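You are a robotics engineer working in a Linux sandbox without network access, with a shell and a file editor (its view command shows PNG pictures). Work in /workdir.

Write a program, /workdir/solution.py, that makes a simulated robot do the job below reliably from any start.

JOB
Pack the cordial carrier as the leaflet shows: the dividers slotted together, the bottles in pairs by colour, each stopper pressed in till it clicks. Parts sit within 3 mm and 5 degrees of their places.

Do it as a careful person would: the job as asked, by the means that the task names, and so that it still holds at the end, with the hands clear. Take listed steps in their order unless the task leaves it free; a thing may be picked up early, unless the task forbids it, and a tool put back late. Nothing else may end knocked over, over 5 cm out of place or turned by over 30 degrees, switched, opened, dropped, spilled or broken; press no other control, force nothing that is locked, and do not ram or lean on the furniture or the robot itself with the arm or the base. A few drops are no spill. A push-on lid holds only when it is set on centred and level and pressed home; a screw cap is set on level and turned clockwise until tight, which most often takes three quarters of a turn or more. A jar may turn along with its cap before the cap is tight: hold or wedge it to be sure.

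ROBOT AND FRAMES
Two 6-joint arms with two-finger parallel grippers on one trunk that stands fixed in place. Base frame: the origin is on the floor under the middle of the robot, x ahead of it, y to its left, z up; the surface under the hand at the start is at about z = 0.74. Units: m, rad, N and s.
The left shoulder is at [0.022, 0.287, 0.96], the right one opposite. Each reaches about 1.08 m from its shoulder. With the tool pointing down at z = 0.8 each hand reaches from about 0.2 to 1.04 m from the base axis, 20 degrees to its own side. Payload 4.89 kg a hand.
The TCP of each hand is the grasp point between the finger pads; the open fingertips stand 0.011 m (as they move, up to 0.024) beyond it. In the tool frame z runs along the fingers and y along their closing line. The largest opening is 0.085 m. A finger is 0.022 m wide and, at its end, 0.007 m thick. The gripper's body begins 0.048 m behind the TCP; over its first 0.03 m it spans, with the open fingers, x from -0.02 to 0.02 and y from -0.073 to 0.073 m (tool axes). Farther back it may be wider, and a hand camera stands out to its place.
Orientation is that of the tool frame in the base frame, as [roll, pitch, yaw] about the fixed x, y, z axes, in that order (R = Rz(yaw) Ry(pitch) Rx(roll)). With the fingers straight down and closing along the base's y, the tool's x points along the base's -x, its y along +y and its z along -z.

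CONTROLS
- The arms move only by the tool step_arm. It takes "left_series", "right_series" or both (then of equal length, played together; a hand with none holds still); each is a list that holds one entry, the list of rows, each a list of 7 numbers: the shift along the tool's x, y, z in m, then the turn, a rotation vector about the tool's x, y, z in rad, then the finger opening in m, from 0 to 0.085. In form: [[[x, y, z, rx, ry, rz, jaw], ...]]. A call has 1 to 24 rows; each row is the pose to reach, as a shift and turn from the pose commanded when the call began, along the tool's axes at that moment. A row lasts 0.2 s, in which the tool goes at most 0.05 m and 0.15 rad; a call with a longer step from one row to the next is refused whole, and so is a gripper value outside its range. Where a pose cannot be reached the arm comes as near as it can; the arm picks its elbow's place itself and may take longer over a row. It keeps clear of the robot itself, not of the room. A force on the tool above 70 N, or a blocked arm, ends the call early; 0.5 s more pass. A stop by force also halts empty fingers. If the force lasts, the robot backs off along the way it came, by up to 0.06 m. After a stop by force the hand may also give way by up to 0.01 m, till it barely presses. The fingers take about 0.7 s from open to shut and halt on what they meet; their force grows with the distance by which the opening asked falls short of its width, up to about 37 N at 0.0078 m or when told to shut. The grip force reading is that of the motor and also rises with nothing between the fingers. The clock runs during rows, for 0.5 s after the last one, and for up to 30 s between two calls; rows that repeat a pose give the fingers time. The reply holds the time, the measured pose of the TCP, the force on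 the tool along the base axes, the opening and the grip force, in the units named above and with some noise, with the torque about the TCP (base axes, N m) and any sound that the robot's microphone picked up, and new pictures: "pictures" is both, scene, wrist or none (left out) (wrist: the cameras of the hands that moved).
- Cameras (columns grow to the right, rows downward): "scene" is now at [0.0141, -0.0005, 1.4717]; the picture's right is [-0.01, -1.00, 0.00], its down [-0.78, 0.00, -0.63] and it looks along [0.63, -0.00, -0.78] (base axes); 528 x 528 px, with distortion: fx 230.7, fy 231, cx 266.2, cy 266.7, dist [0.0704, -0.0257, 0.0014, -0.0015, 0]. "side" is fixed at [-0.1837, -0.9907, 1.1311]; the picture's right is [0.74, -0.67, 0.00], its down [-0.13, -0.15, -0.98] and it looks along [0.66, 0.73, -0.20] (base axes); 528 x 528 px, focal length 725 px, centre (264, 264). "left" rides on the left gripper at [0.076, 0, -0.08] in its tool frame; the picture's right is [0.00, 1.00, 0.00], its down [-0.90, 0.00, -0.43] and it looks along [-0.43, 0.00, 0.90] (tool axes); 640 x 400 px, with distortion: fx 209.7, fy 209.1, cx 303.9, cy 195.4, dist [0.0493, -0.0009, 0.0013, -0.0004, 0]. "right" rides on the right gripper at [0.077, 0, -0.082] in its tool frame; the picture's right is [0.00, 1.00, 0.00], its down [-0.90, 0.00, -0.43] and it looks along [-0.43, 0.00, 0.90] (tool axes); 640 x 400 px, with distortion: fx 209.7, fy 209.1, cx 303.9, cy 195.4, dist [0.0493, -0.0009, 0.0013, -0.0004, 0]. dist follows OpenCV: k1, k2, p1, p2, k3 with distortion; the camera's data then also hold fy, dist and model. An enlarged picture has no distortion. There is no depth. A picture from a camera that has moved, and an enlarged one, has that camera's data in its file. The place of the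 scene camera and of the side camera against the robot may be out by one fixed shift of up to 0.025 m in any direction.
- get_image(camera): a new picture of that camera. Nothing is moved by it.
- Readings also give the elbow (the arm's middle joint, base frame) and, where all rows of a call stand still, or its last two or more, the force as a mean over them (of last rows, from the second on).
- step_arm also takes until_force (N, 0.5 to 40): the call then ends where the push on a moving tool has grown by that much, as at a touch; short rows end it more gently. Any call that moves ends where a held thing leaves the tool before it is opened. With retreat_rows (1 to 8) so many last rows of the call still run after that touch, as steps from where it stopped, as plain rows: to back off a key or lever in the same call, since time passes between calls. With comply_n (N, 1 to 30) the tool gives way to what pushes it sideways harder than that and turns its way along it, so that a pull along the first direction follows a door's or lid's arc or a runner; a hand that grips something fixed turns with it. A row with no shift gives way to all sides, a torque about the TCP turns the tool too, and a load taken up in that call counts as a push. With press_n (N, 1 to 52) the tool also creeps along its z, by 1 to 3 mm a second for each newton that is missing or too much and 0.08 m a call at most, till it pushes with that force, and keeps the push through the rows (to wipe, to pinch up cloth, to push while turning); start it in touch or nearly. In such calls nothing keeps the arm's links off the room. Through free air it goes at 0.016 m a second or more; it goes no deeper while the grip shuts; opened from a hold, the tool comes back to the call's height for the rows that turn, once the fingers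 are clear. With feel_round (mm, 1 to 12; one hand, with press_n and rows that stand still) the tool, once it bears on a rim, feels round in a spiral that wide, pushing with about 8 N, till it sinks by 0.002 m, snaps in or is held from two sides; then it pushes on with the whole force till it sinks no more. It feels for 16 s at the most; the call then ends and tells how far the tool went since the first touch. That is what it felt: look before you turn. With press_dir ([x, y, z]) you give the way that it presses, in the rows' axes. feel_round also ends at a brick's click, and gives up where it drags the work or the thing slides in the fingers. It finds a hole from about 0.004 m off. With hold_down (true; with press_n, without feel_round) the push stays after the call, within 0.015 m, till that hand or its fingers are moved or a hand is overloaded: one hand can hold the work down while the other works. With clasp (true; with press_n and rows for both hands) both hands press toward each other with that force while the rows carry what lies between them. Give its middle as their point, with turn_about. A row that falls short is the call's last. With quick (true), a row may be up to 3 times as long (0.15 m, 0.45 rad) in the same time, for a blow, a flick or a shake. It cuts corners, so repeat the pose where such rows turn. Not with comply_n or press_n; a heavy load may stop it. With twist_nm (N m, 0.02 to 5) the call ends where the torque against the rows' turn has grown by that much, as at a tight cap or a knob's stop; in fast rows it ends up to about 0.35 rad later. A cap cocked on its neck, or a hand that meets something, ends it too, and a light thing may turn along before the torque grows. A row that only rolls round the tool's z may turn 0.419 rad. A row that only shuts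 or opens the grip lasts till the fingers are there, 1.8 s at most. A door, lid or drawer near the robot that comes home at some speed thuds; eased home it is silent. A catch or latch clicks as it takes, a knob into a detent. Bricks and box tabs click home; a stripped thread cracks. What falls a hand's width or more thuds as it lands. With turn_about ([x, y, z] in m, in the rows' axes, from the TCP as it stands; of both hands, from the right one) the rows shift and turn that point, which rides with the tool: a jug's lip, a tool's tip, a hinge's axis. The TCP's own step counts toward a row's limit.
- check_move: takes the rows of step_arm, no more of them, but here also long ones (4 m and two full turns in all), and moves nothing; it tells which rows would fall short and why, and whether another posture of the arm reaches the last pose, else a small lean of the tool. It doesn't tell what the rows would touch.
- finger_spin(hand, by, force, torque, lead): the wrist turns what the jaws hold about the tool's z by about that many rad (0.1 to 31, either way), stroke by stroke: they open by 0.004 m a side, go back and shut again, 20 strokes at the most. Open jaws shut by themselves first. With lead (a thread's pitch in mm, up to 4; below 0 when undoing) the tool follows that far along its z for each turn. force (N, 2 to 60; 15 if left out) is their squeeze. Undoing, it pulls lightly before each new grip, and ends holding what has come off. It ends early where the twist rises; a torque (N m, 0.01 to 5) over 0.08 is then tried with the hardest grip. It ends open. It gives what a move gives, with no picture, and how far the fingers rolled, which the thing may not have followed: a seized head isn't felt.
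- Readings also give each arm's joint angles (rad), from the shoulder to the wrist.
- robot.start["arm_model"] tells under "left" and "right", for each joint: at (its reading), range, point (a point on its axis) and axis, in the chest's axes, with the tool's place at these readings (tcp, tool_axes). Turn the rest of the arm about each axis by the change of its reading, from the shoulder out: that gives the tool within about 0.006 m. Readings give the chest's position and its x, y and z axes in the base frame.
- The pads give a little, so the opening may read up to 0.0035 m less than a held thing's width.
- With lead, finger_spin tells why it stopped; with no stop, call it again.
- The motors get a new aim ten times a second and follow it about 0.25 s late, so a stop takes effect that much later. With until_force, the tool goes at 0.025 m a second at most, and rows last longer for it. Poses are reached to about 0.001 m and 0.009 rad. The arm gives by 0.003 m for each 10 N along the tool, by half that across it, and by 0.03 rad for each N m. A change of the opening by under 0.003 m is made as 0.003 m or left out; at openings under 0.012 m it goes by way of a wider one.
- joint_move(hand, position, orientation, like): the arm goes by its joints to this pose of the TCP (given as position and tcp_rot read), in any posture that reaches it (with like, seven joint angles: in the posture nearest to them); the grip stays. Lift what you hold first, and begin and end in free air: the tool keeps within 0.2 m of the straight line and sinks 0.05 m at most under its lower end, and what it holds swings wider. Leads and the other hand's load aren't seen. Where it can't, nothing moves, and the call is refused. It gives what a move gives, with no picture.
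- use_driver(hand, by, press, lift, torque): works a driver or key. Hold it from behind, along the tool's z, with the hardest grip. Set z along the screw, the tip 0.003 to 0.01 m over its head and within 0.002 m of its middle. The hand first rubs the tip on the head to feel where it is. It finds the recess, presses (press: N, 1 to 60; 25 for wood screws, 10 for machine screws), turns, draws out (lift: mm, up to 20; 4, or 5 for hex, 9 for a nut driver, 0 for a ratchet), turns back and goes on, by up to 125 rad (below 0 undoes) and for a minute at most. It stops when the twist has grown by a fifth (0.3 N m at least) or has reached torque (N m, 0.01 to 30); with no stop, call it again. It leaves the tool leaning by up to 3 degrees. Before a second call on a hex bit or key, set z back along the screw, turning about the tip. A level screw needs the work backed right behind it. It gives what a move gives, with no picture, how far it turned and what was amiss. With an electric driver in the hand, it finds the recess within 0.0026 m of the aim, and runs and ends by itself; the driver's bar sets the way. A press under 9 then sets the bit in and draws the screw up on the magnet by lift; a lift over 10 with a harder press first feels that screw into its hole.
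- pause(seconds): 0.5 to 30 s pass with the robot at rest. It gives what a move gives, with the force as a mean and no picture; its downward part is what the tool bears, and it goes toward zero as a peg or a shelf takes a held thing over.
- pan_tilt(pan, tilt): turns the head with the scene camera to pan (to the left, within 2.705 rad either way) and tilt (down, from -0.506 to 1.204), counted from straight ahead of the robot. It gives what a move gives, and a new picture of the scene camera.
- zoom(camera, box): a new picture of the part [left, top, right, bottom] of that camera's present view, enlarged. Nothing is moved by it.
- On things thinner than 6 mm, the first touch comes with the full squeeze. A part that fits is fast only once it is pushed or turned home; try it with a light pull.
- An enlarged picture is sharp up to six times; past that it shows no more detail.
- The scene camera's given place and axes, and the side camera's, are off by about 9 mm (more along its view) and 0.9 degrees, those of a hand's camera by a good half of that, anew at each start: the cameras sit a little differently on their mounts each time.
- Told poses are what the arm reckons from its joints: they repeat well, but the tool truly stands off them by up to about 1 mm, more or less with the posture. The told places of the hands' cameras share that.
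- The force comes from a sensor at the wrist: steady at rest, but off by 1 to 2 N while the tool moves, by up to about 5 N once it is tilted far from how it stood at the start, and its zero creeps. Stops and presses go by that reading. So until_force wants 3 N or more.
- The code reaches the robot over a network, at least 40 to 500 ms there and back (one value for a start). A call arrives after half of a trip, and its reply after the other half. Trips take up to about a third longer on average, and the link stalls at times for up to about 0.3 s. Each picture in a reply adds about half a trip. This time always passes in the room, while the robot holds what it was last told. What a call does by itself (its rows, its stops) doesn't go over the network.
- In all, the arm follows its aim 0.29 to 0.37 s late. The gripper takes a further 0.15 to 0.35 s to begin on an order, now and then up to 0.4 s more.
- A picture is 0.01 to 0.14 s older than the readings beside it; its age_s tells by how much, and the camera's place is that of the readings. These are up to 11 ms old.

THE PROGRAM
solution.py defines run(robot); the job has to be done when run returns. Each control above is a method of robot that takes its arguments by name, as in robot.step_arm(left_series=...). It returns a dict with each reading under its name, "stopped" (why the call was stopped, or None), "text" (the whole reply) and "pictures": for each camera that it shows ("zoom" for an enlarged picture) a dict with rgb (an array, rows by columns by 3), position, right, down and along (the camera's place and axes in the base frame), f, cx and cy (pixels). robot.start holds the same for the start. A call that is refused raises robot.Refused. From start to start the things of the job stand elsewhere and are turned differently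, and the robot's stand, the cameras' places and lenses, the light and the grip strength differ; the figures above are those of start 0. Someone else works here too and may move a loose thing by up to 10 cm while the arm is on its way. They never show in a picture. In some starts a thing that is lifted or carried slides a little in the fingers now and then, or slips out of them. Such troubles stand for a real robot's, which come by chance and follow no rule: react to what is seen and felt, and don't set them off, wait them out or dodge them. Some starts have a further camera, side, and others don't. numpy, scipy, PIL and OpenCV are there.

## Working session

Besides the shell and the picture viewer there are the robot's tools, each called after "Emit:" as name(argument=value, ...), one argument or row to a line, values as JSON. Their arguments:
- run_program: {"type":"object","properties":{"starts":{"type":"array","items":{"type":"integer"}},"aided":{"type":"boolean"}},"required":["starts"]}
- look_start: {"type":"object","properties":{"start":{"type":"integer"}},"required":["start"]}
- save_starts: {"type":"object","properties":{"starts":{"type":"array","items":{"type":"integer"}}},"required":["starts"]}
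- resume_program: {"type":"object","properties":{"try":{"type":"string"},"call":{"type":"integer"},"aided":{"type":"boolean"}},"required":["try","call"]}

Start 0 reads:
time: 0.0
left_position: [0.542, 0.1443, 1.0845]
left_tcp_rot: [3.142, 0.0, -3.141]
left_contact_force: [0.0, 0.0, 0.0]
left_ft_torque: [0.0, 0.0, 0.0]
left_width: 0.0851
left_grip_force: 0.1
left_joint angles: [0.276, 0.119, 0.0, 1.593, 1.712, 1.571, 0.276]
left_elbow: [0.1069, 0.4001, 1.382]
right_position: [0.5817, -0.3721, 1.0763]
right_tcp_rot: [-3.138, 0.0, -3.14]
right_contact_force: [0.0, 0.0, 0.0]
right_ft_torque: [0.0, 0.0, 0.0]
right_width: 0.0851
right_grip_force: 0.1
right_joint angles: [-0.166, 0.047, 0.0, 1.693, 1.74, 1.574, -0.168]
right_elbow: [0.0811, -0.416, 1.3851]
chest position: [0.0001, 0.0002, 0.96]
chest axes: [[1.0, -0.0004, 0.0], [0.0004, 1.0, 0.0], [0.0, 0.0, 1.0]]
head pan, tilt: [-0.005, 0.887]
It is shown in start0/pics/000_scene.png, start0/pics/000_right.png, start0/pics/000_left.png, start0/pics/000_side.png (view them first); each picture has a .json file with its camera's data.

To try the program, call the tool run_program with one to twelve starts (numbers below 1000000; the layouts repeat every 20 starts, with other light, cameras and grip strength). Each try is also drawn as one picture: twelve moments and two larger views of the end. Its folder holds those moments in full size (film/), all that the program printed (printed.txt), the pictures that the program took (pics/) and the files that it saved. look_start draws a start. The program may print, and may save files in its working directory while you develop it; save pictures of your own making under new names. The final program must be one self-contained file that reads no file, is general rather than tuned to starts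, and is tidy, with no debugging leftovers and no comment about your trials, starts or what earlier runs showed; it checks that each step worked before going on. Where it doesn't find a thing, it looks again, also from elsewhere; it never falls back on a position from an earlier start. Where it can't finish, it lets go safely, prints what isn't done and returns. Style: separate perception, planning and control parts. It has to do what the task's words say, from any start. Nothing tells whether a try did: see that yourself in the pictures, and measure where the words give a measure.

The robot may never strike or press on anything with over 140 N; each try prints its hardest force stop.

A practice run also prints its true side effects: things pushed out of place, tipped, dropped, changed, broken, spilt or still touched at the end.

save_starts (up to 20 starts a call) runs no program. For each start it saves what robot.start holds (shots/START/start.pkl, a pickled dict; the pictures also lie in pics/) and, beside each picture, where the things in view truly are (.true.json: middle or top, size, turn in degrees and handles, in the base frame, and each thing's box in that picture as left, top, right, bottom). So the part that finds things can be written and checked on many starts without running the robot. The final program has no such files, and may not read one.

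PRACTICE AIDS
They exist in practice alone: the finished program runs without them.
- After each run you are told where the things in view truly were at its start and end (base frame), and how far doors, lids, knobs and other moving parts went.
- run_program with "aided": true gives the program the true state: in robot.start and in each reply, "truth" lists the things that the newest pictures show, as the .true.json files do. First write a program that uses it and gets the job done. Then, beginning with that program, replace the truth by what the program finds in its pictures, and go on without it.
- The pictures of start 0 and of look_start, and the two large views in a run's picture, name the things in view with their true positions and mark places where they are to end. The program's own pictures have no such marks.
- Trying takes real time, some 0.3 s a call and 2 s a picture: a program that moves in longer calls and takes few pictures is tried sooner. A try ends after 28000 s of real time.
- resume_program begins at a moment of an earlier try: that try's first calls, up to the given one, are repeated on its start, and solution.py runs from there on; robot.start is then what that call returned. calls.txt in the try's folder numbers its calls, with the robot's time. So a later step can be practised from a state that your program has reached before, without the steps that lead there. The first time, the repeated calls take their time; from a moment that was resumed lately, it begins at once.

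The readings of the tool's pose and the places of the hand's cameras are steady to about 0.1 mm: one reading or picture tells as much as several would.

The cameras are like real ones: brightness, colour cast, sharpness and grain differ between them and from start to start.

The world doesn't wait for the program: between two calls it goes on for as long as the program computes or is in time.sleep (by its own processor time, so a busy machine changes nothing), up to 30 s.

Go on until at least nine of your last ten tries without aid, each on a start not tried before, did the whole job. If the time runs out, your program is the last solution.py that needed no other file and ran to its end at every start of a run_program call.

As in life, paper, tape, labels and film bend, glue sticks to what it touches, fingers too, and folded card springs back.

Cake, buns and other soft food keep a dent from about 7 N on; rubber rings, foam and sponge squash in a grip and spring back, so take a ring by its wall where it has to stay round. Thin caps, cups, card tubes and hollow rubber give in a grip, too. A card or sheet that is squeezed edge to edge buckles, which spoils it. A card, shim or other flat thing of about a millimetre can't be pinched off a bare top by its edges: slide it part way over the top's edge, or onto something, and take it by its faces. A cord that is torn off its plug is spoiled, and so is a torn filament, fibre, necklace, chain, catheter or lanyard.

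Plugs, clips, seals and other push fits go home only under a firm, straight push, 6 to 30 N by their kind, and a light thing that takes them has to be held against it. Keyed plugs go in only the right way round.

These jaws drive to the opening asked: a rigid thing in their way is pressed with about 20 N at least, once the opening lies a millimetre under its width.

```bash
cd /workdir; ls -laR . | head -60; cat start0/pics/*.json; nproc; free -g; python3 -c "import cv2, scipy, numpy, PIL; print(cv2.__version__, scipy.__version__, numpy.__version__, PIL.__version__)"; python3 --version
```

```text
.:
total 16
drwxr-xr-x  4 agent agent 4096 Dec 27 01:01 .
drwxr-xr-x 22 root  root  4096 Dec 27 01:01 ..
drwxr-xr-x  2 agent agent 4096 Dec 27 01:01 pics
drwxr-xr-x  3 agent agent 4096 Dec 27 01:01 start0

./pics:
total 8
drwxr-xr-x 2 agent agent 4096 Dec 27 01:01 .
drwxr-xr-x 4 agent agent 4096 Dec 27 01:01 ..

./start0:
total 12
drwxr-xr-x 3 agent agent 4096 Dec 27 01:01 .
drwxr-xr-x 4 agent agent 4096 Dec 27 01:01 ..
drwxr-xr-x 2 agent agent 4096 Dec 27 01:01 pics

./start0/pics:
total 1620
drwxr-xr-x 2 agent agent   4096 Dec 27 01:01 .
drwxr-xr-x 3 agent agent   4096 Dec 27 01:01 ..
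-rw-r--r-- 1 agent agent    271 Jan  1  1970 000_left.json
-rw-r--r-- 1 agent agent 339424 Jan  1  1970 000_left.png
-rw-r--r-- 1 agent agent    276 Jan  1  1970 000_right.json
-rw-r--r-- 1 agent agent 409687 Jan  1  1970 000_right.png
-rw-r--r-- 1 agent agent    275 Jan  1  1970 000_scene.json
-rw-r--r-- 1 agent agent 455126 Jan  1  1970 000_scene.png
-rw-r--r-- 1 agent agent    200 Jan  1  1970 000_side.json
-rw-r--r-- 1 agent agent 419472 Jan  1  1970 000_side.png
{"position": [0.4655, 0.1439, 1.1646], "right": [-0.0, 1.0, -0.0002], "down": [0.902, 0.0001, 0.4317], "along": [0.4317, -0.0001, -0.902], "f": 209.7, "cx": 303.9, "cy": 195.4, "fy": 209.1, "dist": [0.0493, -0.0009, 0.0013, -0.0004, 0], "model": "radial", "age_s": 0.097}{"position": [0.5054, -0.3715, 1.1576], "right": [-0.003, 1.0, -0.0042], "down": [0.9026, 0.0045, 0.4305], "along": [0.4305, -0.0025, -0.9026], "f": 209.7, "cx": 303.9, "cy": 195.4, "fy": 209.1, "dist": [0.0493, -0.0009, 0.0013, -0.0004, 0], "model": "radial", "age_s": 0.099}{"position": [0.0141, -0.0005, 1.4717], "right": [-0.005, -1.0, 0.0], "down": [-0.7754, 0.0039, -0.6315], "along": [0.6315, -0.0032, -0.7754], "f": 230.7, "cx": 266.2, "cy": 266.7, "fy": 231.0, "dist": [0.0704, -0.0257, 0.0014, -0.0015, 0], "model": "radial", "age_s": 0.103}{"position": [-0.1837, -0.9907, 1.1311], "right": [0.7407, -0.6719, 0.0], "down": [-0.1327, -0.1463, -0.9803], "along": [0.6586, 0.7261, -0.1975], "f": 725.3, "cx": 264.0, "cy": 264.0, "age_s": 0.126}2
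               total        used        free      shared  buff/cache   available
Mem:               3           0           3           0           0           3
Swap:              0           0           0
4.12.0 1.16.1 2.3.5 12.3.0
Python 3.13.15
```

View /workdir/start0/pics/000_scene.png

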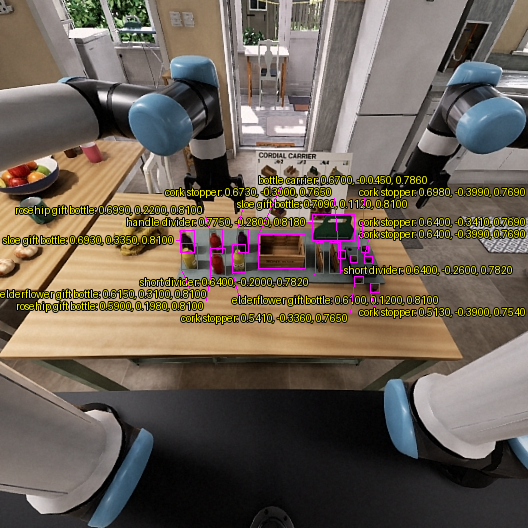

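View /workdir/start0/pics/000_right.png

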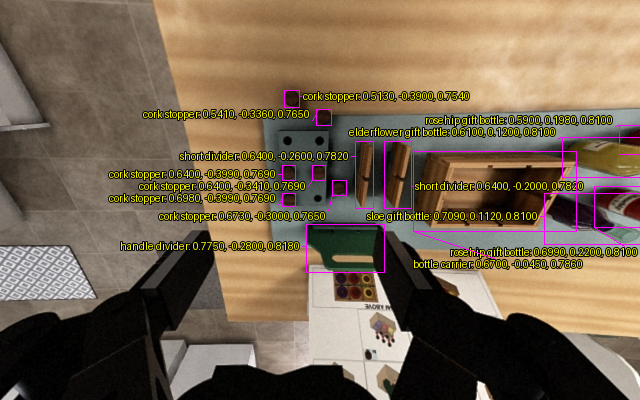

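View /workdir/start0/pics/000_left.png

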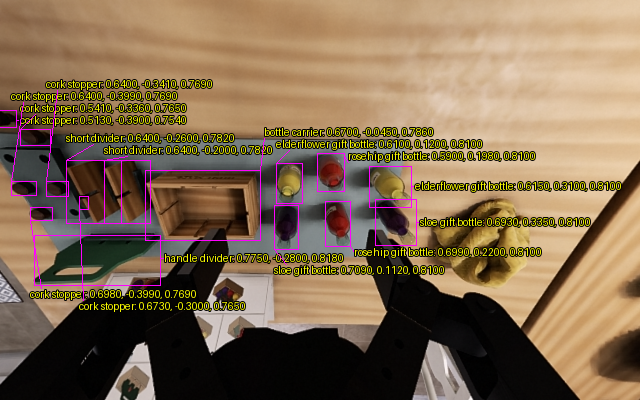

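View /workdir/start0/pics/000_side.png

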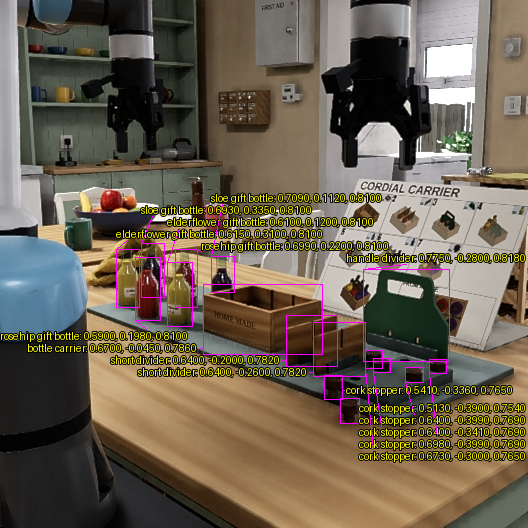

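Emit:
save_starts(
  starts=[0,1,2,3,4,5,6,7,8,9,10,11,12,13,14,15,16,17,18,19],
)

```text
shots/0: start.pkl, pics/000_scene.true.json, pics/000_right.true.json, pics/000_left.true.json, pics/000_side.true.json
shots/1: start.pkl, pics/000_scene.true.json, pics/000_right.true.json, pics/000_left.true.json, pics/000_side.true.json
shots/2: start.pkl, pics/000_scene.true.json, pics/000_right.true.json, pics/000_left.true.json, pics/000_side.true.json
shots/3: start.pkl, pics/000_scene.true.json, pics/000_right.true.json, pics/000_left.true.json, pics/000_side.true.json
shots/4: start.pkl, pics/000_scene.true.json, pics/000_right.true.json, pics/000_left.true.json, pics/000_side.true.json
shots/5: start.pkl, pics/000_scene.true.json, pics/000_right.true.json, pics/000_left.true.json, pics/000_side.true.json
shots/6: start.pkl, pics/000_scene.true.json, pics/000_right.true.json, pics/000_left.true.json, pics/000_side.true.json
shots/7: start.pkl, pics/000_scene.true.json, pics/000_right.true.json, pics/000_left.true.json, pics/000_side.true.json
shots/8: start.pkl, pics/000_scene.true.json, pics/000_right.true.json, pics/000_left.true.json, pics/000_side.true.json
shots/9: start.pkl, pics/000_scene.true.json, pics/000_right.true.json, pics/000_left.true.json, pics/000_side.true.json
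shots/10: start.pkl, pics/000_scene.true.json, pics/000_right.true.json, pics/000_left.true.json, pics/000_side.true.json
shots/11: start.pkl, pics/000_scene.true.json, pics/000_right.true.json, pics/000_left.true.json, pics/000_side.true.json
shots/12: start.pkl, pics/000_scene.true.json, pics/000_right.true.json, pics/000_left.true.json, pics/000_side.true.json
shots/13: start.pkl, pics/000_scene.true.json, pics/000_right.true.json, pics/000_left.true.json, pics/000_side.true.json
shots/14: start.pkl, pics/000_scene.true.json, pics/000_right.true.json, pics/000_left.true.json, pics/000_side.true.json
shots/15: start.pkl, pics/000_scene.true.json, pics/000_right.true.json, pics/000_left.true.json, pics/000_side.true.json
shots/16: start.pkl, pics/000_scene.true.json, pics/000_right.true.json, pics/000_left.true.json, pics/000_side.true.json
shots/17: start.pkl, pics/000_scene.true.json, pics/000_right.true.json, pics/000_left.true.json, pics/000_side.true.json
shots/18: start.pkl, pics/000_scene.true.json, pics/000_right.true.json, pics/000_left.true.json, pics/000_side.true.json
shots/19: start.pkl, pics/000_scene.true.json, pics/000_right.true.json, pics/000_left.true.json, pics/000_side.true.json
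```

```bash
cd /workdir; ls shots/0 shots/0/pics; cat shots/0/pics/000_scene.true.json; echo; python3 -c "
import pickle
s=pickle.load(open('shots/0/start.pkl','rb'))
for k,v in s.items():
    if k=='pictures':
        for c,p in v.items(): print(c,{a:(b if a!='rgb' else b.shape) for a,b in p.items()})
    else: print(k,repr(v))
"
```

```text
shots/0:
pics
start.pkl

shots/0/pics:
000_left.json
000_left.png
000_left.true.json
000_right.json
000_right.png
000_right.true.json
000_scene.json
000_scene.png
000_scene.true.json
000_side.json
000_side.png
000_side.true.json
{"time_s": 0.0, "things": [{"name": "short divider", "centre": [0.64, -0.2, 0.782], "size": [0.112, 0.006, 0.062], "yaw": 0.0, "tilt": 0, "foot_top_z": [0.751, 0.813], "box": [315, 242, 323, 273]}, {"name": "short divider", "centre": [0.64, -0.26, 0.782], "size": [0.112, 0.006, 0.062], "yaw": 0.0, "tilt": 0, "foot_top_z": [0.751, 0.813], "box": [329, 242, 340, 273]}, {"name": "handle divider", "centre": [0.775, -0.28, 0.818], "size": [0.168, 0.006, 0.134], "yaw": -90.0, "tilt": 0, "foot_top_z": [0.751, 0.885], "box": [312, 214, 354, 240]}, {"name": "elderflower gift bottle", "centre": [0.615, 0.31, 0.81], "size": [0.046, 0.046, 0.118], "yaw": 12.0, "tilt": 0, "foot_top_z": [0.751, 0.869], "box": [181, 243, 197, 269]}, {"name": "elderflower gift bottle", "centre": [0.61, 0.12, 0.81], "size": [0.046, 0.046, 0.118], "yaw": -90.0, "tilt": 0, "foot_top_z": [0.751, 0.869], "box": [232, 244, 245, 272]}, {"name": "rosehip gift bottle", "centre": [0.59, 0.198, 0.81], "size": [0.046, 0.046, 0.118], "yaw": 168.0, "tilt": 0, "foot_top_z": [0.751, 0.869], "box": [210, 248, 225, 275]}, {"name": "rosehip gift bottle", "centre": [0.699, 0.22, 0.81], "size": [0.046, 0.046, 0.118], "yaw": -19.0, "tilt": 0, "foot_top_z": [0.751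, 0.869], "box": [209, 229, 222, 253]}, {"name": "sloe gift bottle", "centre": [0.693, 0.335, 0.81], "size": [0.046, 0.046, 0.118], "yaw": 82.0, "tilt": 0, "foot_top_z": [0.751, 0.869], "box": [180, 230, 194, 252]}, {"name": "sloe gift bottle", "centre": [0.709, 0.112, 0.81], "size": [0.046, 0.046, 0.118], "yaw": 87.0, "tilt": 0, "foot_top_z": [0.751, 0.869], "box": [237, 229, 248, 252]}, {"name": "cork stopper", "centre": [0.513, -0.39, 0.754], "size": [0.025, 0.025, 0.028], "yaw": 98.0, "tilt": 0, "foot_top_z": [0.74, 0.767], "box": [370, 283, 379, 292]}, {"name": "cork stopper", "centre": [0.541, -0.336, 0.765], "size": [0.025, 0.025, 0.028], "yaw": -96.0, "tilt": 0, "foot_top_z": [0.751, 0.779], "box": [354, 276, 363, 283]}, {"name": "cork stopper", "centre": [0.64, -0.399, 0.769], "size": [0.025, 0.025, 0.028], "yaw": -90.0, "tilt": 0, "foot_top_z": [0.755, 0.782], "box": [364, 256, 372, 263]}, {"name": "cork stopper", "centre": [0.64, -0.341, 0.769], "size": [0.025, 0.025, 0.028], "yaw": -90.0, "tilt": 0, "foot_top_z": [0.755, 0.782], "box": [350, 255, 357, 262]}, {"name": "cork stopper", "centre": [0.698, -0.399, 0.769], "size": [0.025, 0.025, 0.028], "yaw": -90.0, "tilt": 0, "foot_top_z": [0.755, 0.782], "box": [361, 245, 368, 252]}, {"name": "cork stopper", "centre": [0.673, -0.3, 0.765], "size": [0.025, 0.025, 0.028], "yaw": 100.0, "tilt": 0, "foot_top_z": [0.751, 0.778], "box": [338, 250, 345, 258]}, {"name": "bottle carrier", "centre": [0.67, -0.045, 0.786], "size": [0.18, 0.124, 0.07], "yaw": -90.0, "tilt": 0, "foot_top_z": [0.751, 0.821], "box": [258, 234, 305, 268]}]}
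stopped None
text 'time: 0.0\nleft_position: [0.542, 0.1443, 1.0845]\nleft_tcp_rot: [3.142, 0.0, -3.141]\nleft_contact_force: [0.0, 0.0, 0.0]\nleft_ft_torque: [0.0, 0.0, 0.0]\nleft_width: 0.0851\nleft_grip_force: 0.1\nleft_joint angles: [0.276, 0.119, 0.0, 1.593, 1.712, 1.571, 0.276]\nleft_elbow: [0.1069, 0.4001, 1.382]\nright_position: [0.5817, -0.3721, 1.0763]\nright_tcp_rot: [-3.138, 0.0, -3.14]\nright_contact_force: [0.0, 0.0, 0.0]\nright_ft_torque: [0.0, 0.0, 0.0]\nright_width: 0.0851\nright_grip_force: 0.1\nright_joint angles: [-0.166, 0.047, 0.0, 1.693, 1.74, 1.574, -0.168]\nright_elbow: [0.0811, -0.416, 1.3851]\nchest position: [0.0001, 0.0002, 0.96]\nchest axes: [[1.0, -0.0004, 0.0], [0.0004, 1.0, 0.0], [0.0, 0.0, 1.0]]\nhead pan, tilt: [-0.005, 0.887]'
time 0.0
left_position [0.542, 0.1443, 1.0845]
left_tcp_rot [3.142, 0.0, -3.141]
left_contact_force [0.0, 0.0, 0.0]
left_ft_torque [0.0, 0.0, 0.0]
left_width 0.0851
left_grip_force 0.1
left_joint angles [0.276, 0.119, 0.0, 1.593, 1.712, 1.571, 0.276]
left_elbow [0.1069, 0.4001, 1.382]
right_position [0.5817, -0.3721, 1.0763]
right_tcp_rot [-3.138, 0.0, -3.14]
right_contact_force [0.0, 0.0, 0.0]
right_ft_torque [0.0, 0.0, 0.0]
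right_width 0.0851
right_grip_force 0.1
right_joint angles [-0.166, 0.047, 0.0, 1.693, 1.74, 1.574, -0.168]
right_elbow [0.0811, -0.416, 1.3851]
chest position [0.0001, 0.0002, 0.96]
chest axes [[1.0, -0.0004, 0.0], [0.0004, 1.0, 0.0], [0.0, 0.0, 1.0]]
head pan, tilt [-0.005, 0.887]
scene {'position': array([ 1.4100e-02, -5.0000e-04,  1.4717e+00]), 'right': array([-0.005, -1.   ,  0.   ]), 'down': array([-0.7754,  0.0039, -0.6315]), 'along': array([ 0.6315, -0.0032, -0.7754]), 'f': 230.7, 'cx': 266.2, 'cy': 266.7, 'fy': 231.0, 'dist': array([ 0.0704, -0.0257,  0.0014, -0.0015,  0.    ]), 'model': 'radial', 'age_s': 0.103, 'rgb': (528, 528, 3)}
right {'position': array([ 0.5054, -0.3715,  1.1576]), 'right': array([-0.003 ,  1.    , -0.0042]), 'down': array([0.9026, 0.0045, 0.4305]), 'along': array([ 0.4305, -0.0025, -0.9026]), 'f': 209.7, 'cx': 303.9, 'cy': 195.4, 'fy': 209.1, 'dist': array([ 0.0493, -0.0009,  0.0013, -0.0004,  0.    ]), 'model': 'radial', 'age_s': 0.099, 'rgb': (400, 640, 3)}
left {'position': array([0.4655, 0.1439, 1.1646]), 'right': array([-0.e+00,  1.e+00, -2.e-04]), 'down': array([9.020e-01, 1.000e-04, 4.317e-01]), 'along': array([ 4.317e-01, -1.000e-04, -9.020e-01]), 'f': 209.7, 'cx': 303.9, 'cy': 195.4, 'fy': 209.1, 'dist': array([ 0.0493, -0.0009,  0.0013, -0.0004,  0.    ]), 'model': 'radial', 'age_s': 0.097, 'rgb': (400, 640, 3)}
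side {'position': array([-0.1837, -0.9907,  1.1311]), 'right': array([ 0.7407, -0.6719,  0.    ]), 'down': array([-0.1327, -0.1463, -0.9803]), 'along': array([ 0.6586,  0.7261, -0.1975]), 'f': 725.3, 'cx': 264.0, 'cy': 264.0, 'age_s': 0.126, 'rgb': (528, 528, 3)}
arm_model {'left': {'at': [0.27559, 0.11868, 0.0, 1.59383, 1.71287, 1.5708, 0.27541], 'range': [[-2.96706, 2.96706], [-1.65806, 1.95477], [0.0, 0.0], [0.03491, 2.86234], [-1.15192, 4.76475], [-2.96706, 2.96706], [-3.05433, 3.05433]], 'point': [[0.06, 0.42, 0.0], [0.0225, 0.2872, 0.0], [0.0225, 0.2872, 0.0], [0.1065, 0.3996, 0.422], [0.48, 0.294, 0.3666], [0.4454, 0.1718, 0.3666], [0.5417, 0.1446, 0.2667]], 'axis': [[0.0, 0.0, -1.0], [0.272, 0.9623, 0.0], [0.0, 0.0, 0.0], [0.272, 0.9623, 0.0], [-0.272, -0.9623, 0.0], [0.9623, -0.272, 0.0004], [-0.0004, 0.0, 1.0]], 'slides': [False, False, False, False, False, False, False], 'tcp': [0.5417, 0.1446, 0.1246], 'tool_axes': [[-1.0, 0.0001, -0.0004], [0.0001, 1.0, 0.0], [0.0004, 0.0, -1.0]]}, 'right': {'at': [-0.16493, 0.04782, 0.0, 1.69279, 1.74044, 1.57481, -0.16755], 'range': [[-2.96706, 2.96706], [-1.65806, 1.95477], [0.0, 0.0], [0.03491, 2.86234], [-1.15192, 4.76475], [-2.96706, 2.96706], [-3.05433, 3.05433]], 'point': [[0.06, -0.42, 0.0], [0.0827, -0.2839, 0.0], [0.0827, -0.2839, 0.0], [0.0812, -0.4164, 0.4245], [0.4623, -0.4799, 0.3583], [0.4832, -0.3546, 0.3583], [0.5817, -0.3714, 0.2583]], 'axis': [[0.0, 0.0, 1.0], [0.1642, 0.9864, 0.0], [0.0, 0.0, 0.0], [0.1642, 0.9864, 0.0], [-0.1642, -0.9864, 0.0], [-0.9864, 0.1642, 0.0001], [-0.0008, -0.0039, -1.0]], 'slides': [False, False, False, False, False, False, False], 'tcp': [0.5816, -0.372, 0.1162], 'tool_axes': [[-1.0, -0.0026, 0.0008], [-0.0026, 1.0, -0.0039], [-0.0008, -0.0039, -1.0]]}}
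```

```bash
cd /workdir; cat > tt.py <<'E'
import json,pickle,glob,sys
for s in range(20):
    T={}
    for c in ['scene','left','right','side']:
        try: t=json.load(open(f'shots/{s}/pics/000_{c}.true.json'))['things']
        except: continue
        for x in t: T[(x['name'],tuple(x['centre']))]=x
    st=pickle.load(open(f'shots/{s}/start.pkl','rb'))
    print('---',s,list(st['pictures']),st['left_position'],st['right_position'],st['pictures']['scene']['position'], st['chest position'])
    for k in sorted(T):
        x=T[k]; print('  ',x['name'][:16].ljust(16),x['centre'],x['size'],x['yaw'],x['tilt'],x['foot_top_z'])
E
python3 tt.py | head -110
```

```text
--- 0 ['scene', 'right', 'left', 'side'] [0.542, 0.1443, 1.0845] [0.5817, -0.3721, 1.0763] [ 1.4100e-02 -5.0000e-04  1.4717e+00] [0.0001, 0.0002, 0.96]
   bottle carrier   [0.67, -0.045, 0.786] [0.18, 0.124, 0.07] -90.0 0 [0.751, 0.821]
   cork stopper     [0.513, -0.39, 0.754] [0.025, 0.025, 0.028] 98.0 0 [0.74, 0.767]
   cork stopper     [0.541, -0.336, 0.765] [0.025, 0.025, 0.028] -96.0 0 [0.751, 0.779]
   cork stopper     [0.64, -0.399, 0.769] [0.025, 0.025, 0.028] -90.0 0 [0.755, 0.782]
   cork stopper     [0.64, -0.341, 0.769] [0.025, 0.025, 0.028] -90.0 0 [0.755, 0.782]
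   cork stopper     [0.673, -0.3, 0.765] [0.025, 0.025, 0.028] 100.0 0 [0.751, 0.778]
   cork stopper     [0.698, -0.399, 0.769] [0.025, 0.025, 0.028] -90.0 0 [0.755, 0.782]
   elderflower gift [0.61, 0.12, 0.81] [0.046, 0.046, 0.118] -90.0 0 [0.751, 0.869]
   elderflower gift [0.615, 0.31, 0.81] [0.046, 0.046, 0.118] 12.0 0 [0.751, 0.869]
   handle divider   [0.775, -0.28, 0.818] [0.168, 0.006, 0.134] -90.0 0 [0.751, 0.885]
   rosehip gift bot [0.59, 0.198, 0.81] [0.046, 0.046, 0.118] 168.0 0 [0.751, 0.869]
   rosehip gift bot [0.699, 0.22, 0.81] [0.046, 0.046, 0.118] -19.0 0 [0.751, 0.869]
   short divider    [0.64, -0.26, 0.782] [0.112, 0.006, 0.062] 0.0 0 [0.751, 0.813]
   short divider    [0.64, -0.2, 0.782] [0.112, 0.006, 0.062] 0.0 0 [0.751, 0.813]
   sloe gift bottle [0.693, 0.335, 0.81] [0.046, 0.046, 0.118] 82.0 0 [0.751, 0.869]
   sloe gift bottle [0.709, 0.112, 0.81] [0.046, 0.046, 0.118] 87.0 0 [0.751, 0.869]
--- 1 ['scene', 'right', 'left', 'side'] [0.5942, 0.2078, 1.0945] [0.5688, -0.2583, 1.0869] [ 0.0346 -0.0041  1.506 ] [0.0001, -0.0, 0.96]
   cork stopper     [0.646, -0.417, 0.754] [0.025, 0.025, 0.028] -41.0 0 [0.74, 0.767]
   cork stopper     [0.676, -0.344, 0.754] [0.025, 0.025, 0.028] 141.0 0 [0.74, 0.767]
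   cork stopper     [0.79, -0.399, 0.769] [0.025, 0.025, 0.028] -90.0 0 [0.755, 0.782]
   cork stopper     [0.79, -0.341, 0.769] [0.025, 0.025, 0.028] -90.0 0 [0.755, 0.782]
   cork stopper     [0.826, -0.438, 0.765] [0.025, 0.025, 0.028] -174.0 0 [0.751, 0.778]
   cork stopper     [0.898, -0.358, 0.763] [0.025, 0.025, 0.028] -89.0 90 [0.746, 0.781]
   elderflower gift [0.741, 0.351, 0.81] [0.046, 0.046, 0.118] 94.0 0 [0.751, 0.869]
   elderflower gift [0.76, 0.12, 0.81] [0.046, 0.046, 0.118] -90.0 0 [0.751, 0.869]
   handle divider   [0.925, -0.28, 0.818] [0.168, 0.006, 0.134] -90.0 0 [0.751, 0.885]
   rosehip gift bot [0.765, 0.188, 0.81] [0.046, 0.046, 0.118] 162.0 0 [0.751, 0.869]
   rosehip gift bot [0.892, 0.196, 0.81] [0.046, 0.046, 0.118] -24.0 0 [0.751, 0.869]
   short divider    [0.79, -0.26, 0.782] [0.112, 0.006, 0.062] 0.0 0 [0.751, 0.813]
   short divider    [0.79, -0.2, 0.782] [0.112, 0.006, 0.062] 0.0 0 [0.751, 0.813]
   sloe gift bottle [0.85, 0.348, 0.81] [0.046, 0.046, 0.118] -167.0 0 [0.751, 0.869]
   sloe gift bottle [0.87, 0.12, 0.81] [0.046, 0.046, 0.118] -90.0 0 [0.751, 0.869]
--- 2 ['scene', 'right', 'left', 'side'] [0.6264, 0.2248, 1.0881] [0.6041, -0.3795, 1.0336] [ 0.0282 -0.0132  1.4939] [0.0, 0.0001, 0.9599]
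   bottle carrier   [0.72, -0.045, 0.786] [0.18, 0.124, 0.07] -90.0 0 [0.751, 0.821]
   cork stopper     [0.563, -0.427, 0.754] [0.025, 0.025, 0.028] -65.0 180 [0.74, 0.767]
   cork stopper     [0.641, -0.305, 0.765] [0.025, 0.025, 0.028] 149.0 0 [0.751, 0.778]
   cork stopper     [0.69, -0.341, 0.769] [0.025, 0.025, 0.028] -90.0 0 [0.755, 0.782]
   cork stopper     [0.696, -0.493, 0.754] [0.025, 0.025, 0.028] 124.0 180 [0.74, 0.767]
   cork stopper     [0.748, -0.341, 0.769] [0.025, 0.025, 0.028] -90.0 0 [0.755, 0.782]
   cork stopper     [0.797, -0.396, 0.763] [0.025, 0.025, 0.028] 88.0 90 [0.749, 0.778]
   elderflower gift [0.645, 0.134, 0.81] [0.046, 0.046, 0.118] -99.0 0 [0.751, 0.869]
   elderflower gift [0.671, 0.318, 0.81] [0.046, 0.046, 0.118] -69.0 0 [0.751, 0.869]
   handle divider   [0.825, -0.28, 0.818] [0.168, 0.006, 0.134] -90.0 0 [0.751, 0.885]
   rosehip gift bot [0.66, 0.205, 0.81] [0.046, 0.046, 0.118] -90.0 0 [0.751, 0.869]
   rosehip gift bot [0.735, 0.215, 0.81] [0.046, 0.046, 0.118] -47.0 0 [0.751, 0.869]
   short divider    [0.69, -0.26, 0.782] [0.112, 0.006, 0.062] 0.0 0 [0.751, 0.813]
   short divider    [0.69, -0.2, 0.782] [0.112, 0.006, 0.062] 0.0 0 [0.751, 0.813]
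   sloe gift bottle [0.77, 0.12, 0.81] [0.046, 0.046, 0.118] -90.0 0 [0.751, 0.869]
   sloe gift bottle [0.77, 0.29, 0.81] [0.046, 0.046, 0.118] -90.0 0 [0.751, 0.869]
--- 3 ['scene', 'right', 'left', 'side'] [0.5321, 0.3145, 1.1141] [0.6492, -0.2512, 1.0391] [0.0098 0.0072 1.4671] [0.0, -0.0001, 0.96]
   cordial carrier  [0.64, 0.055, 0.755] [0.8, 0.3, 0.031] -90.0 0 [0.74, 0.771]
   cork stopper     [0.45, -0.228, 0.754] [0.025, 0.025, 0.028] 3.0 0 [0.74, 0.767]
   cork stopper     [0.532, -0.328, 0.765] [0.025, 0.025, 0.028] 18.0 0 [0.751, 0.778]
   cork stopper     [0.58, -0.204, 0.765] [0.025, 0.025, 0.028] 124.0 0 [0.751, 0.778]
   cork stopper     [0.614, -0.388, 0.752] [0.025, 0.025, 0.028] -55.0 90 [0.735, 0.77]
   cork stopper     [0.654, -0.335, 0.765] [0.025, 0.025, 0.028] -5.0 0 [0.751, 0.778]
   cork stopper     [0.66, -0.196, 0.765] [0.025, 0.025, 0.028] 12.0 0 [0.751, 0.778]
   elderflower gift [0.553, 0.239, 0.81] [0.046, 0.046, 0.118] -78.0 0 [0.751, 0.869]
   elderflower gift [0.559, 0.438, 0.81] [0.046, 0.046, 0.118] 22.0 0 [0.751, 0.869]
   handle divider   [0.725, -0.18, 0.818] [0.168, 0.006, 0.134] -90.0 0 [0.751, 0.885]
   rosehip gift bot [0.544, 0.321, 0.81] [0.046, 0.046, 0.118] -179.0 0 [0.751, 0.869]
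   rosehip gift bot [0.654, 0.306, 0.81] [0.046, 0.046, 0.118] 22.0 0 [0.751, 0.869]
   short divider    [0.59, -0.16, 0.782] [0.112, 0.006, 0.062] 0.0 0 [0.751, 0.813]
   short divider    [0.59, -0.1, 0.782] [0.112, 0.006, 0.062] 0.0 0 [0.751, 0.813]
   sloe gift bottle [0.67, 0.22, 0.81] [0.046, 0.046, 0.118] -90.0 0 [0.751, 0.869]
   sloe gift bottle [0.67, 0.39, 0.81] [0.046, 0.046, 0.118] -90.0 0 [0.751, 0.869]
--- 4 ['scene', 'right', 'left', 'side'] [0.5516, 0.0983, 1.0559] [0.6153, -0.327, 1.0899] [ 2.4000e-02 -8.0000e-04  1.4855e+00] [-0.0002, -0.0, 0.9599]
   bottle carrier   [0.62, -0.095, 0.786] [0.18, 0.124, 0.07] -90.0 0 [0.751, 0.821]
   cork stopper     [0.455, -0.447, 0.754] [0.025, 0.025, 0.028] -180.0 0 [0.74, 0.767]
   cork stopper     [0.498, -0.347, 0.765] [0.025, 0.025, 0.028] -101.0 0 [0.751, 0.778]
   cork stopper     [0.583, -0.491, 0.765] [0.025, 0.025, 0.028] 165.0 0 [0.751, 0.778]
   cork stopper     [0.627, -0.349, 0.765] [0.025, 0.025, 0.028] 65.0 0 [0.751, 0.778]
   cork stopper     [0.642, -0.504, 0.754] [0.025, 0.025, 0.028] 26.0 0 [0.74, 0.767]
   cork stopper     [0.686, -0.392, 0.765] [0.025, 0.025, 0.028] -139.0 0 [0.751, 0.778]
   elderflower gift [0.56, 0.07, 0.81] [0.046, 0.046, 0.118] -90.0 0 [0.751, 0.869]
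   elderflower gift [0.578, 0.297, 0.81] [0.046, 0.046, 0.118] -58.0 0 [0.751, 0.869]
   handle divider   [0.725, -0.33, 0.818] [0.168, 0.006, 0.134] -90.0 0 [0.751, 0.885]
   rosehip gift bot [0.56, 0.155, 0.81] [0.046, 0.046, 0.118] -90.0 0 [0.751, 0.869]
   rosehip gift bot [0.654, 0.198, 0.81] [0.046, 0.046, 0.118] 30.0 0 [0.751, 0.869]
   short divider    [0.59, -0.31, 0.782] [0.112, 0.006, 0.062] 0.0 0 [0.751, 0.813]
   short divider    [0.59, -0.25, 0.782] [0.112, 0.006, 0.062] 0.0 0 [0.751, 0.813]
   sloe gift bottle [0.667, 0.38, 0.763] [0.046, 0.046, 0.118] -180.0 90 [0.731, 0.794]
   sloe gift bottle [0.683, 0.105, 0.81] [0.046, 0.046, 0.118] -45.0 0 [0.751, 0.869]
--- 5 ['scene', 'right', 'left', 'side'] [0.6293, 0.2291, 1.0999] [0.6273, -0.302, 1.097] [ 0.0297 -0.0018  1.4952] [-0.0002, -0.0001, 0.9601]
   bottle carrier   [0.72, 0.005, 0.786] [0.18, 0.124, 0.07] -90.0 0 [0.751, 0.821]
   cork stopper     [0.56, -0.38, 0.754] [0.025, 0.025, 0.028] 48.0 0 [0.74, 0.767]
   cork stopper     [0.577, -0.296, 0.751] [0.025, 0.025, 0.028] -112.0 67 [0.73, 0.773]
   cork stopper     [0.69, -0.291, 0.769] [0.025, 0.025, 0.028] -90.0 0 [0.755, 0.782]
   cork stopper     [0.694, -0.38, 0.765] [0.025, 0.025, 0.028] 50.0 0 [0.751, 0.778]
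   cork stopper     [0.702, -0.448, 0.751] [0.025, 0.025, 0.028] 36.0 67 [0.734, 0.769]
   cork stopper     [0.744, -0.244, 0.763] [0.025, 0.025, 0.028] 4.0 90 [0.749, 0.778]
   elderflower gift [0.637, 0.166, 0.81] [0.046, 0.046, 0.118] -113.0 0 [0.751, 0.869]
   elderflower gift [0.66, 0.34, 0.81] [0.046, 0.046, 0.118] -90.0 0 [0.751, 0.869]
   handle divider   [0.825, -0.23, 0.818] [0.168, 0.006, 0.134] -90.0 0 [0.751, 0.885]
   rosehip gift bot [0.66, 0.255, 0.81] [0.046, 0.046, 0.118] -90.0 0 [0.751, 0.869]
   rosehip gift bot [0.806, 0.238, 0.81] [0.046, 0.046, 0.118] 38.0 0 [0.751, 0.869]
   short divider    [0.69, -0.21, 0.782] [0.112, 0.006, 0.062] 0.0 0 [0.751, 0.813]
   short divider    [0.69, -0.15, 0.782] [0.112, 0.006, 0.062] 0.0 0 [0.751, 0.813]
   sloe gift bottle [0.77, 0.17, 0.81] [0.046, 0.046, 0.118] -90.0 0 [0.751, 0.869]
   sloe gift bottle [0.8, 0.343, 0.81] [0.046, 0.046, 0.118] -90.0 0 [0.751, 0.869]
--- 6 ['scene', 'right', 'left', 'side'] [0.6162, 0.206, 1.045] [0.5439, -0.2759, 1.0462] [ 0.0138 -0.0058  1.4716] [-0.0, 0.0001, 0.96]
   bottle carrier   [0.67, 0.005, 0.786] [0.18, 0.124, 0.07] -90.0 0 [0.751, 0.821]
   cork stopper     [0.512, -0.261, 0.754] [0.025, 0.025, 0.028] -158.0 0 [0.74, 0.767]
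   cork stopper     [0.525, -0.383, 0.754] [0.025, 0.025, 0.028] -114.0 0 [0.74, 0.767]
   cork stopper     [0.648, -0.394, 0.765] [0.025, 0.025, 0.028] -45.0 0 [0.751, 0.779]
   cork stopper     [0.675, -0.259, 0.765] [0.025, 0.025, 0.028] -91.0 0 [0.751, 0.778]
   cork stopper     [0.728, -0.36, 0.765] [0.025, 0.025, 0.028] -123.0 0 [0.751, 0.778]
   cork stopper     [0.736, -0.286, 0.765] [0.025, 0.025, 0.028] 47.0 0 [0.751, 0.778]
   elderflower gift [0.61, 0.17, 0.81] [0.046, 0.046, 0.118] -90.0 0 [0.751, 0.869]Traceback (most recent call last):
  File "/workdir/tt.py", line 11, in <module>
    x=T[k]; print('  ',x['name'][:16].ljust(16),x['centre'],x['size'],x['yaw'],x['tilt'],x['foot_top_z'])
            ~~~~~^^^^^^^^^^^^^^^^^^^^^^^^^^^^^^^^^^^^^^^^^^^^^^^^^^^^^^^^^^^^^^^^^^^^^^^^^^^^^^^^^^^^^^^^
BrokenPipeError: [Errno 32] Broken pipe
```

```bash
cd /workdir; python3 -c "
import pickle,cv2,numpy as np
ims=[]
for s in range(20):
    st=pickle.load(open(f'shots/{s}/start.pkl','rb'))
    im=st['pictures']['scene']['rgb'][130:350,110:420]
    im=cv2.resize(im,None,fx=1.6,fy=1.6,interpolation=cv2.INTER_CUBIC)
    cv2.putText(im,str(s),(5,20),0,0.7,(255,255,0),2)
    ims.append(im)
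M=np.vstack([np.hstack(ims[i:i+4]) for i in range(0,20,4)])
cv2.imwrite('pics/m_scene.png',M[:,:,::-1])
"
```

```text
(no output)
```

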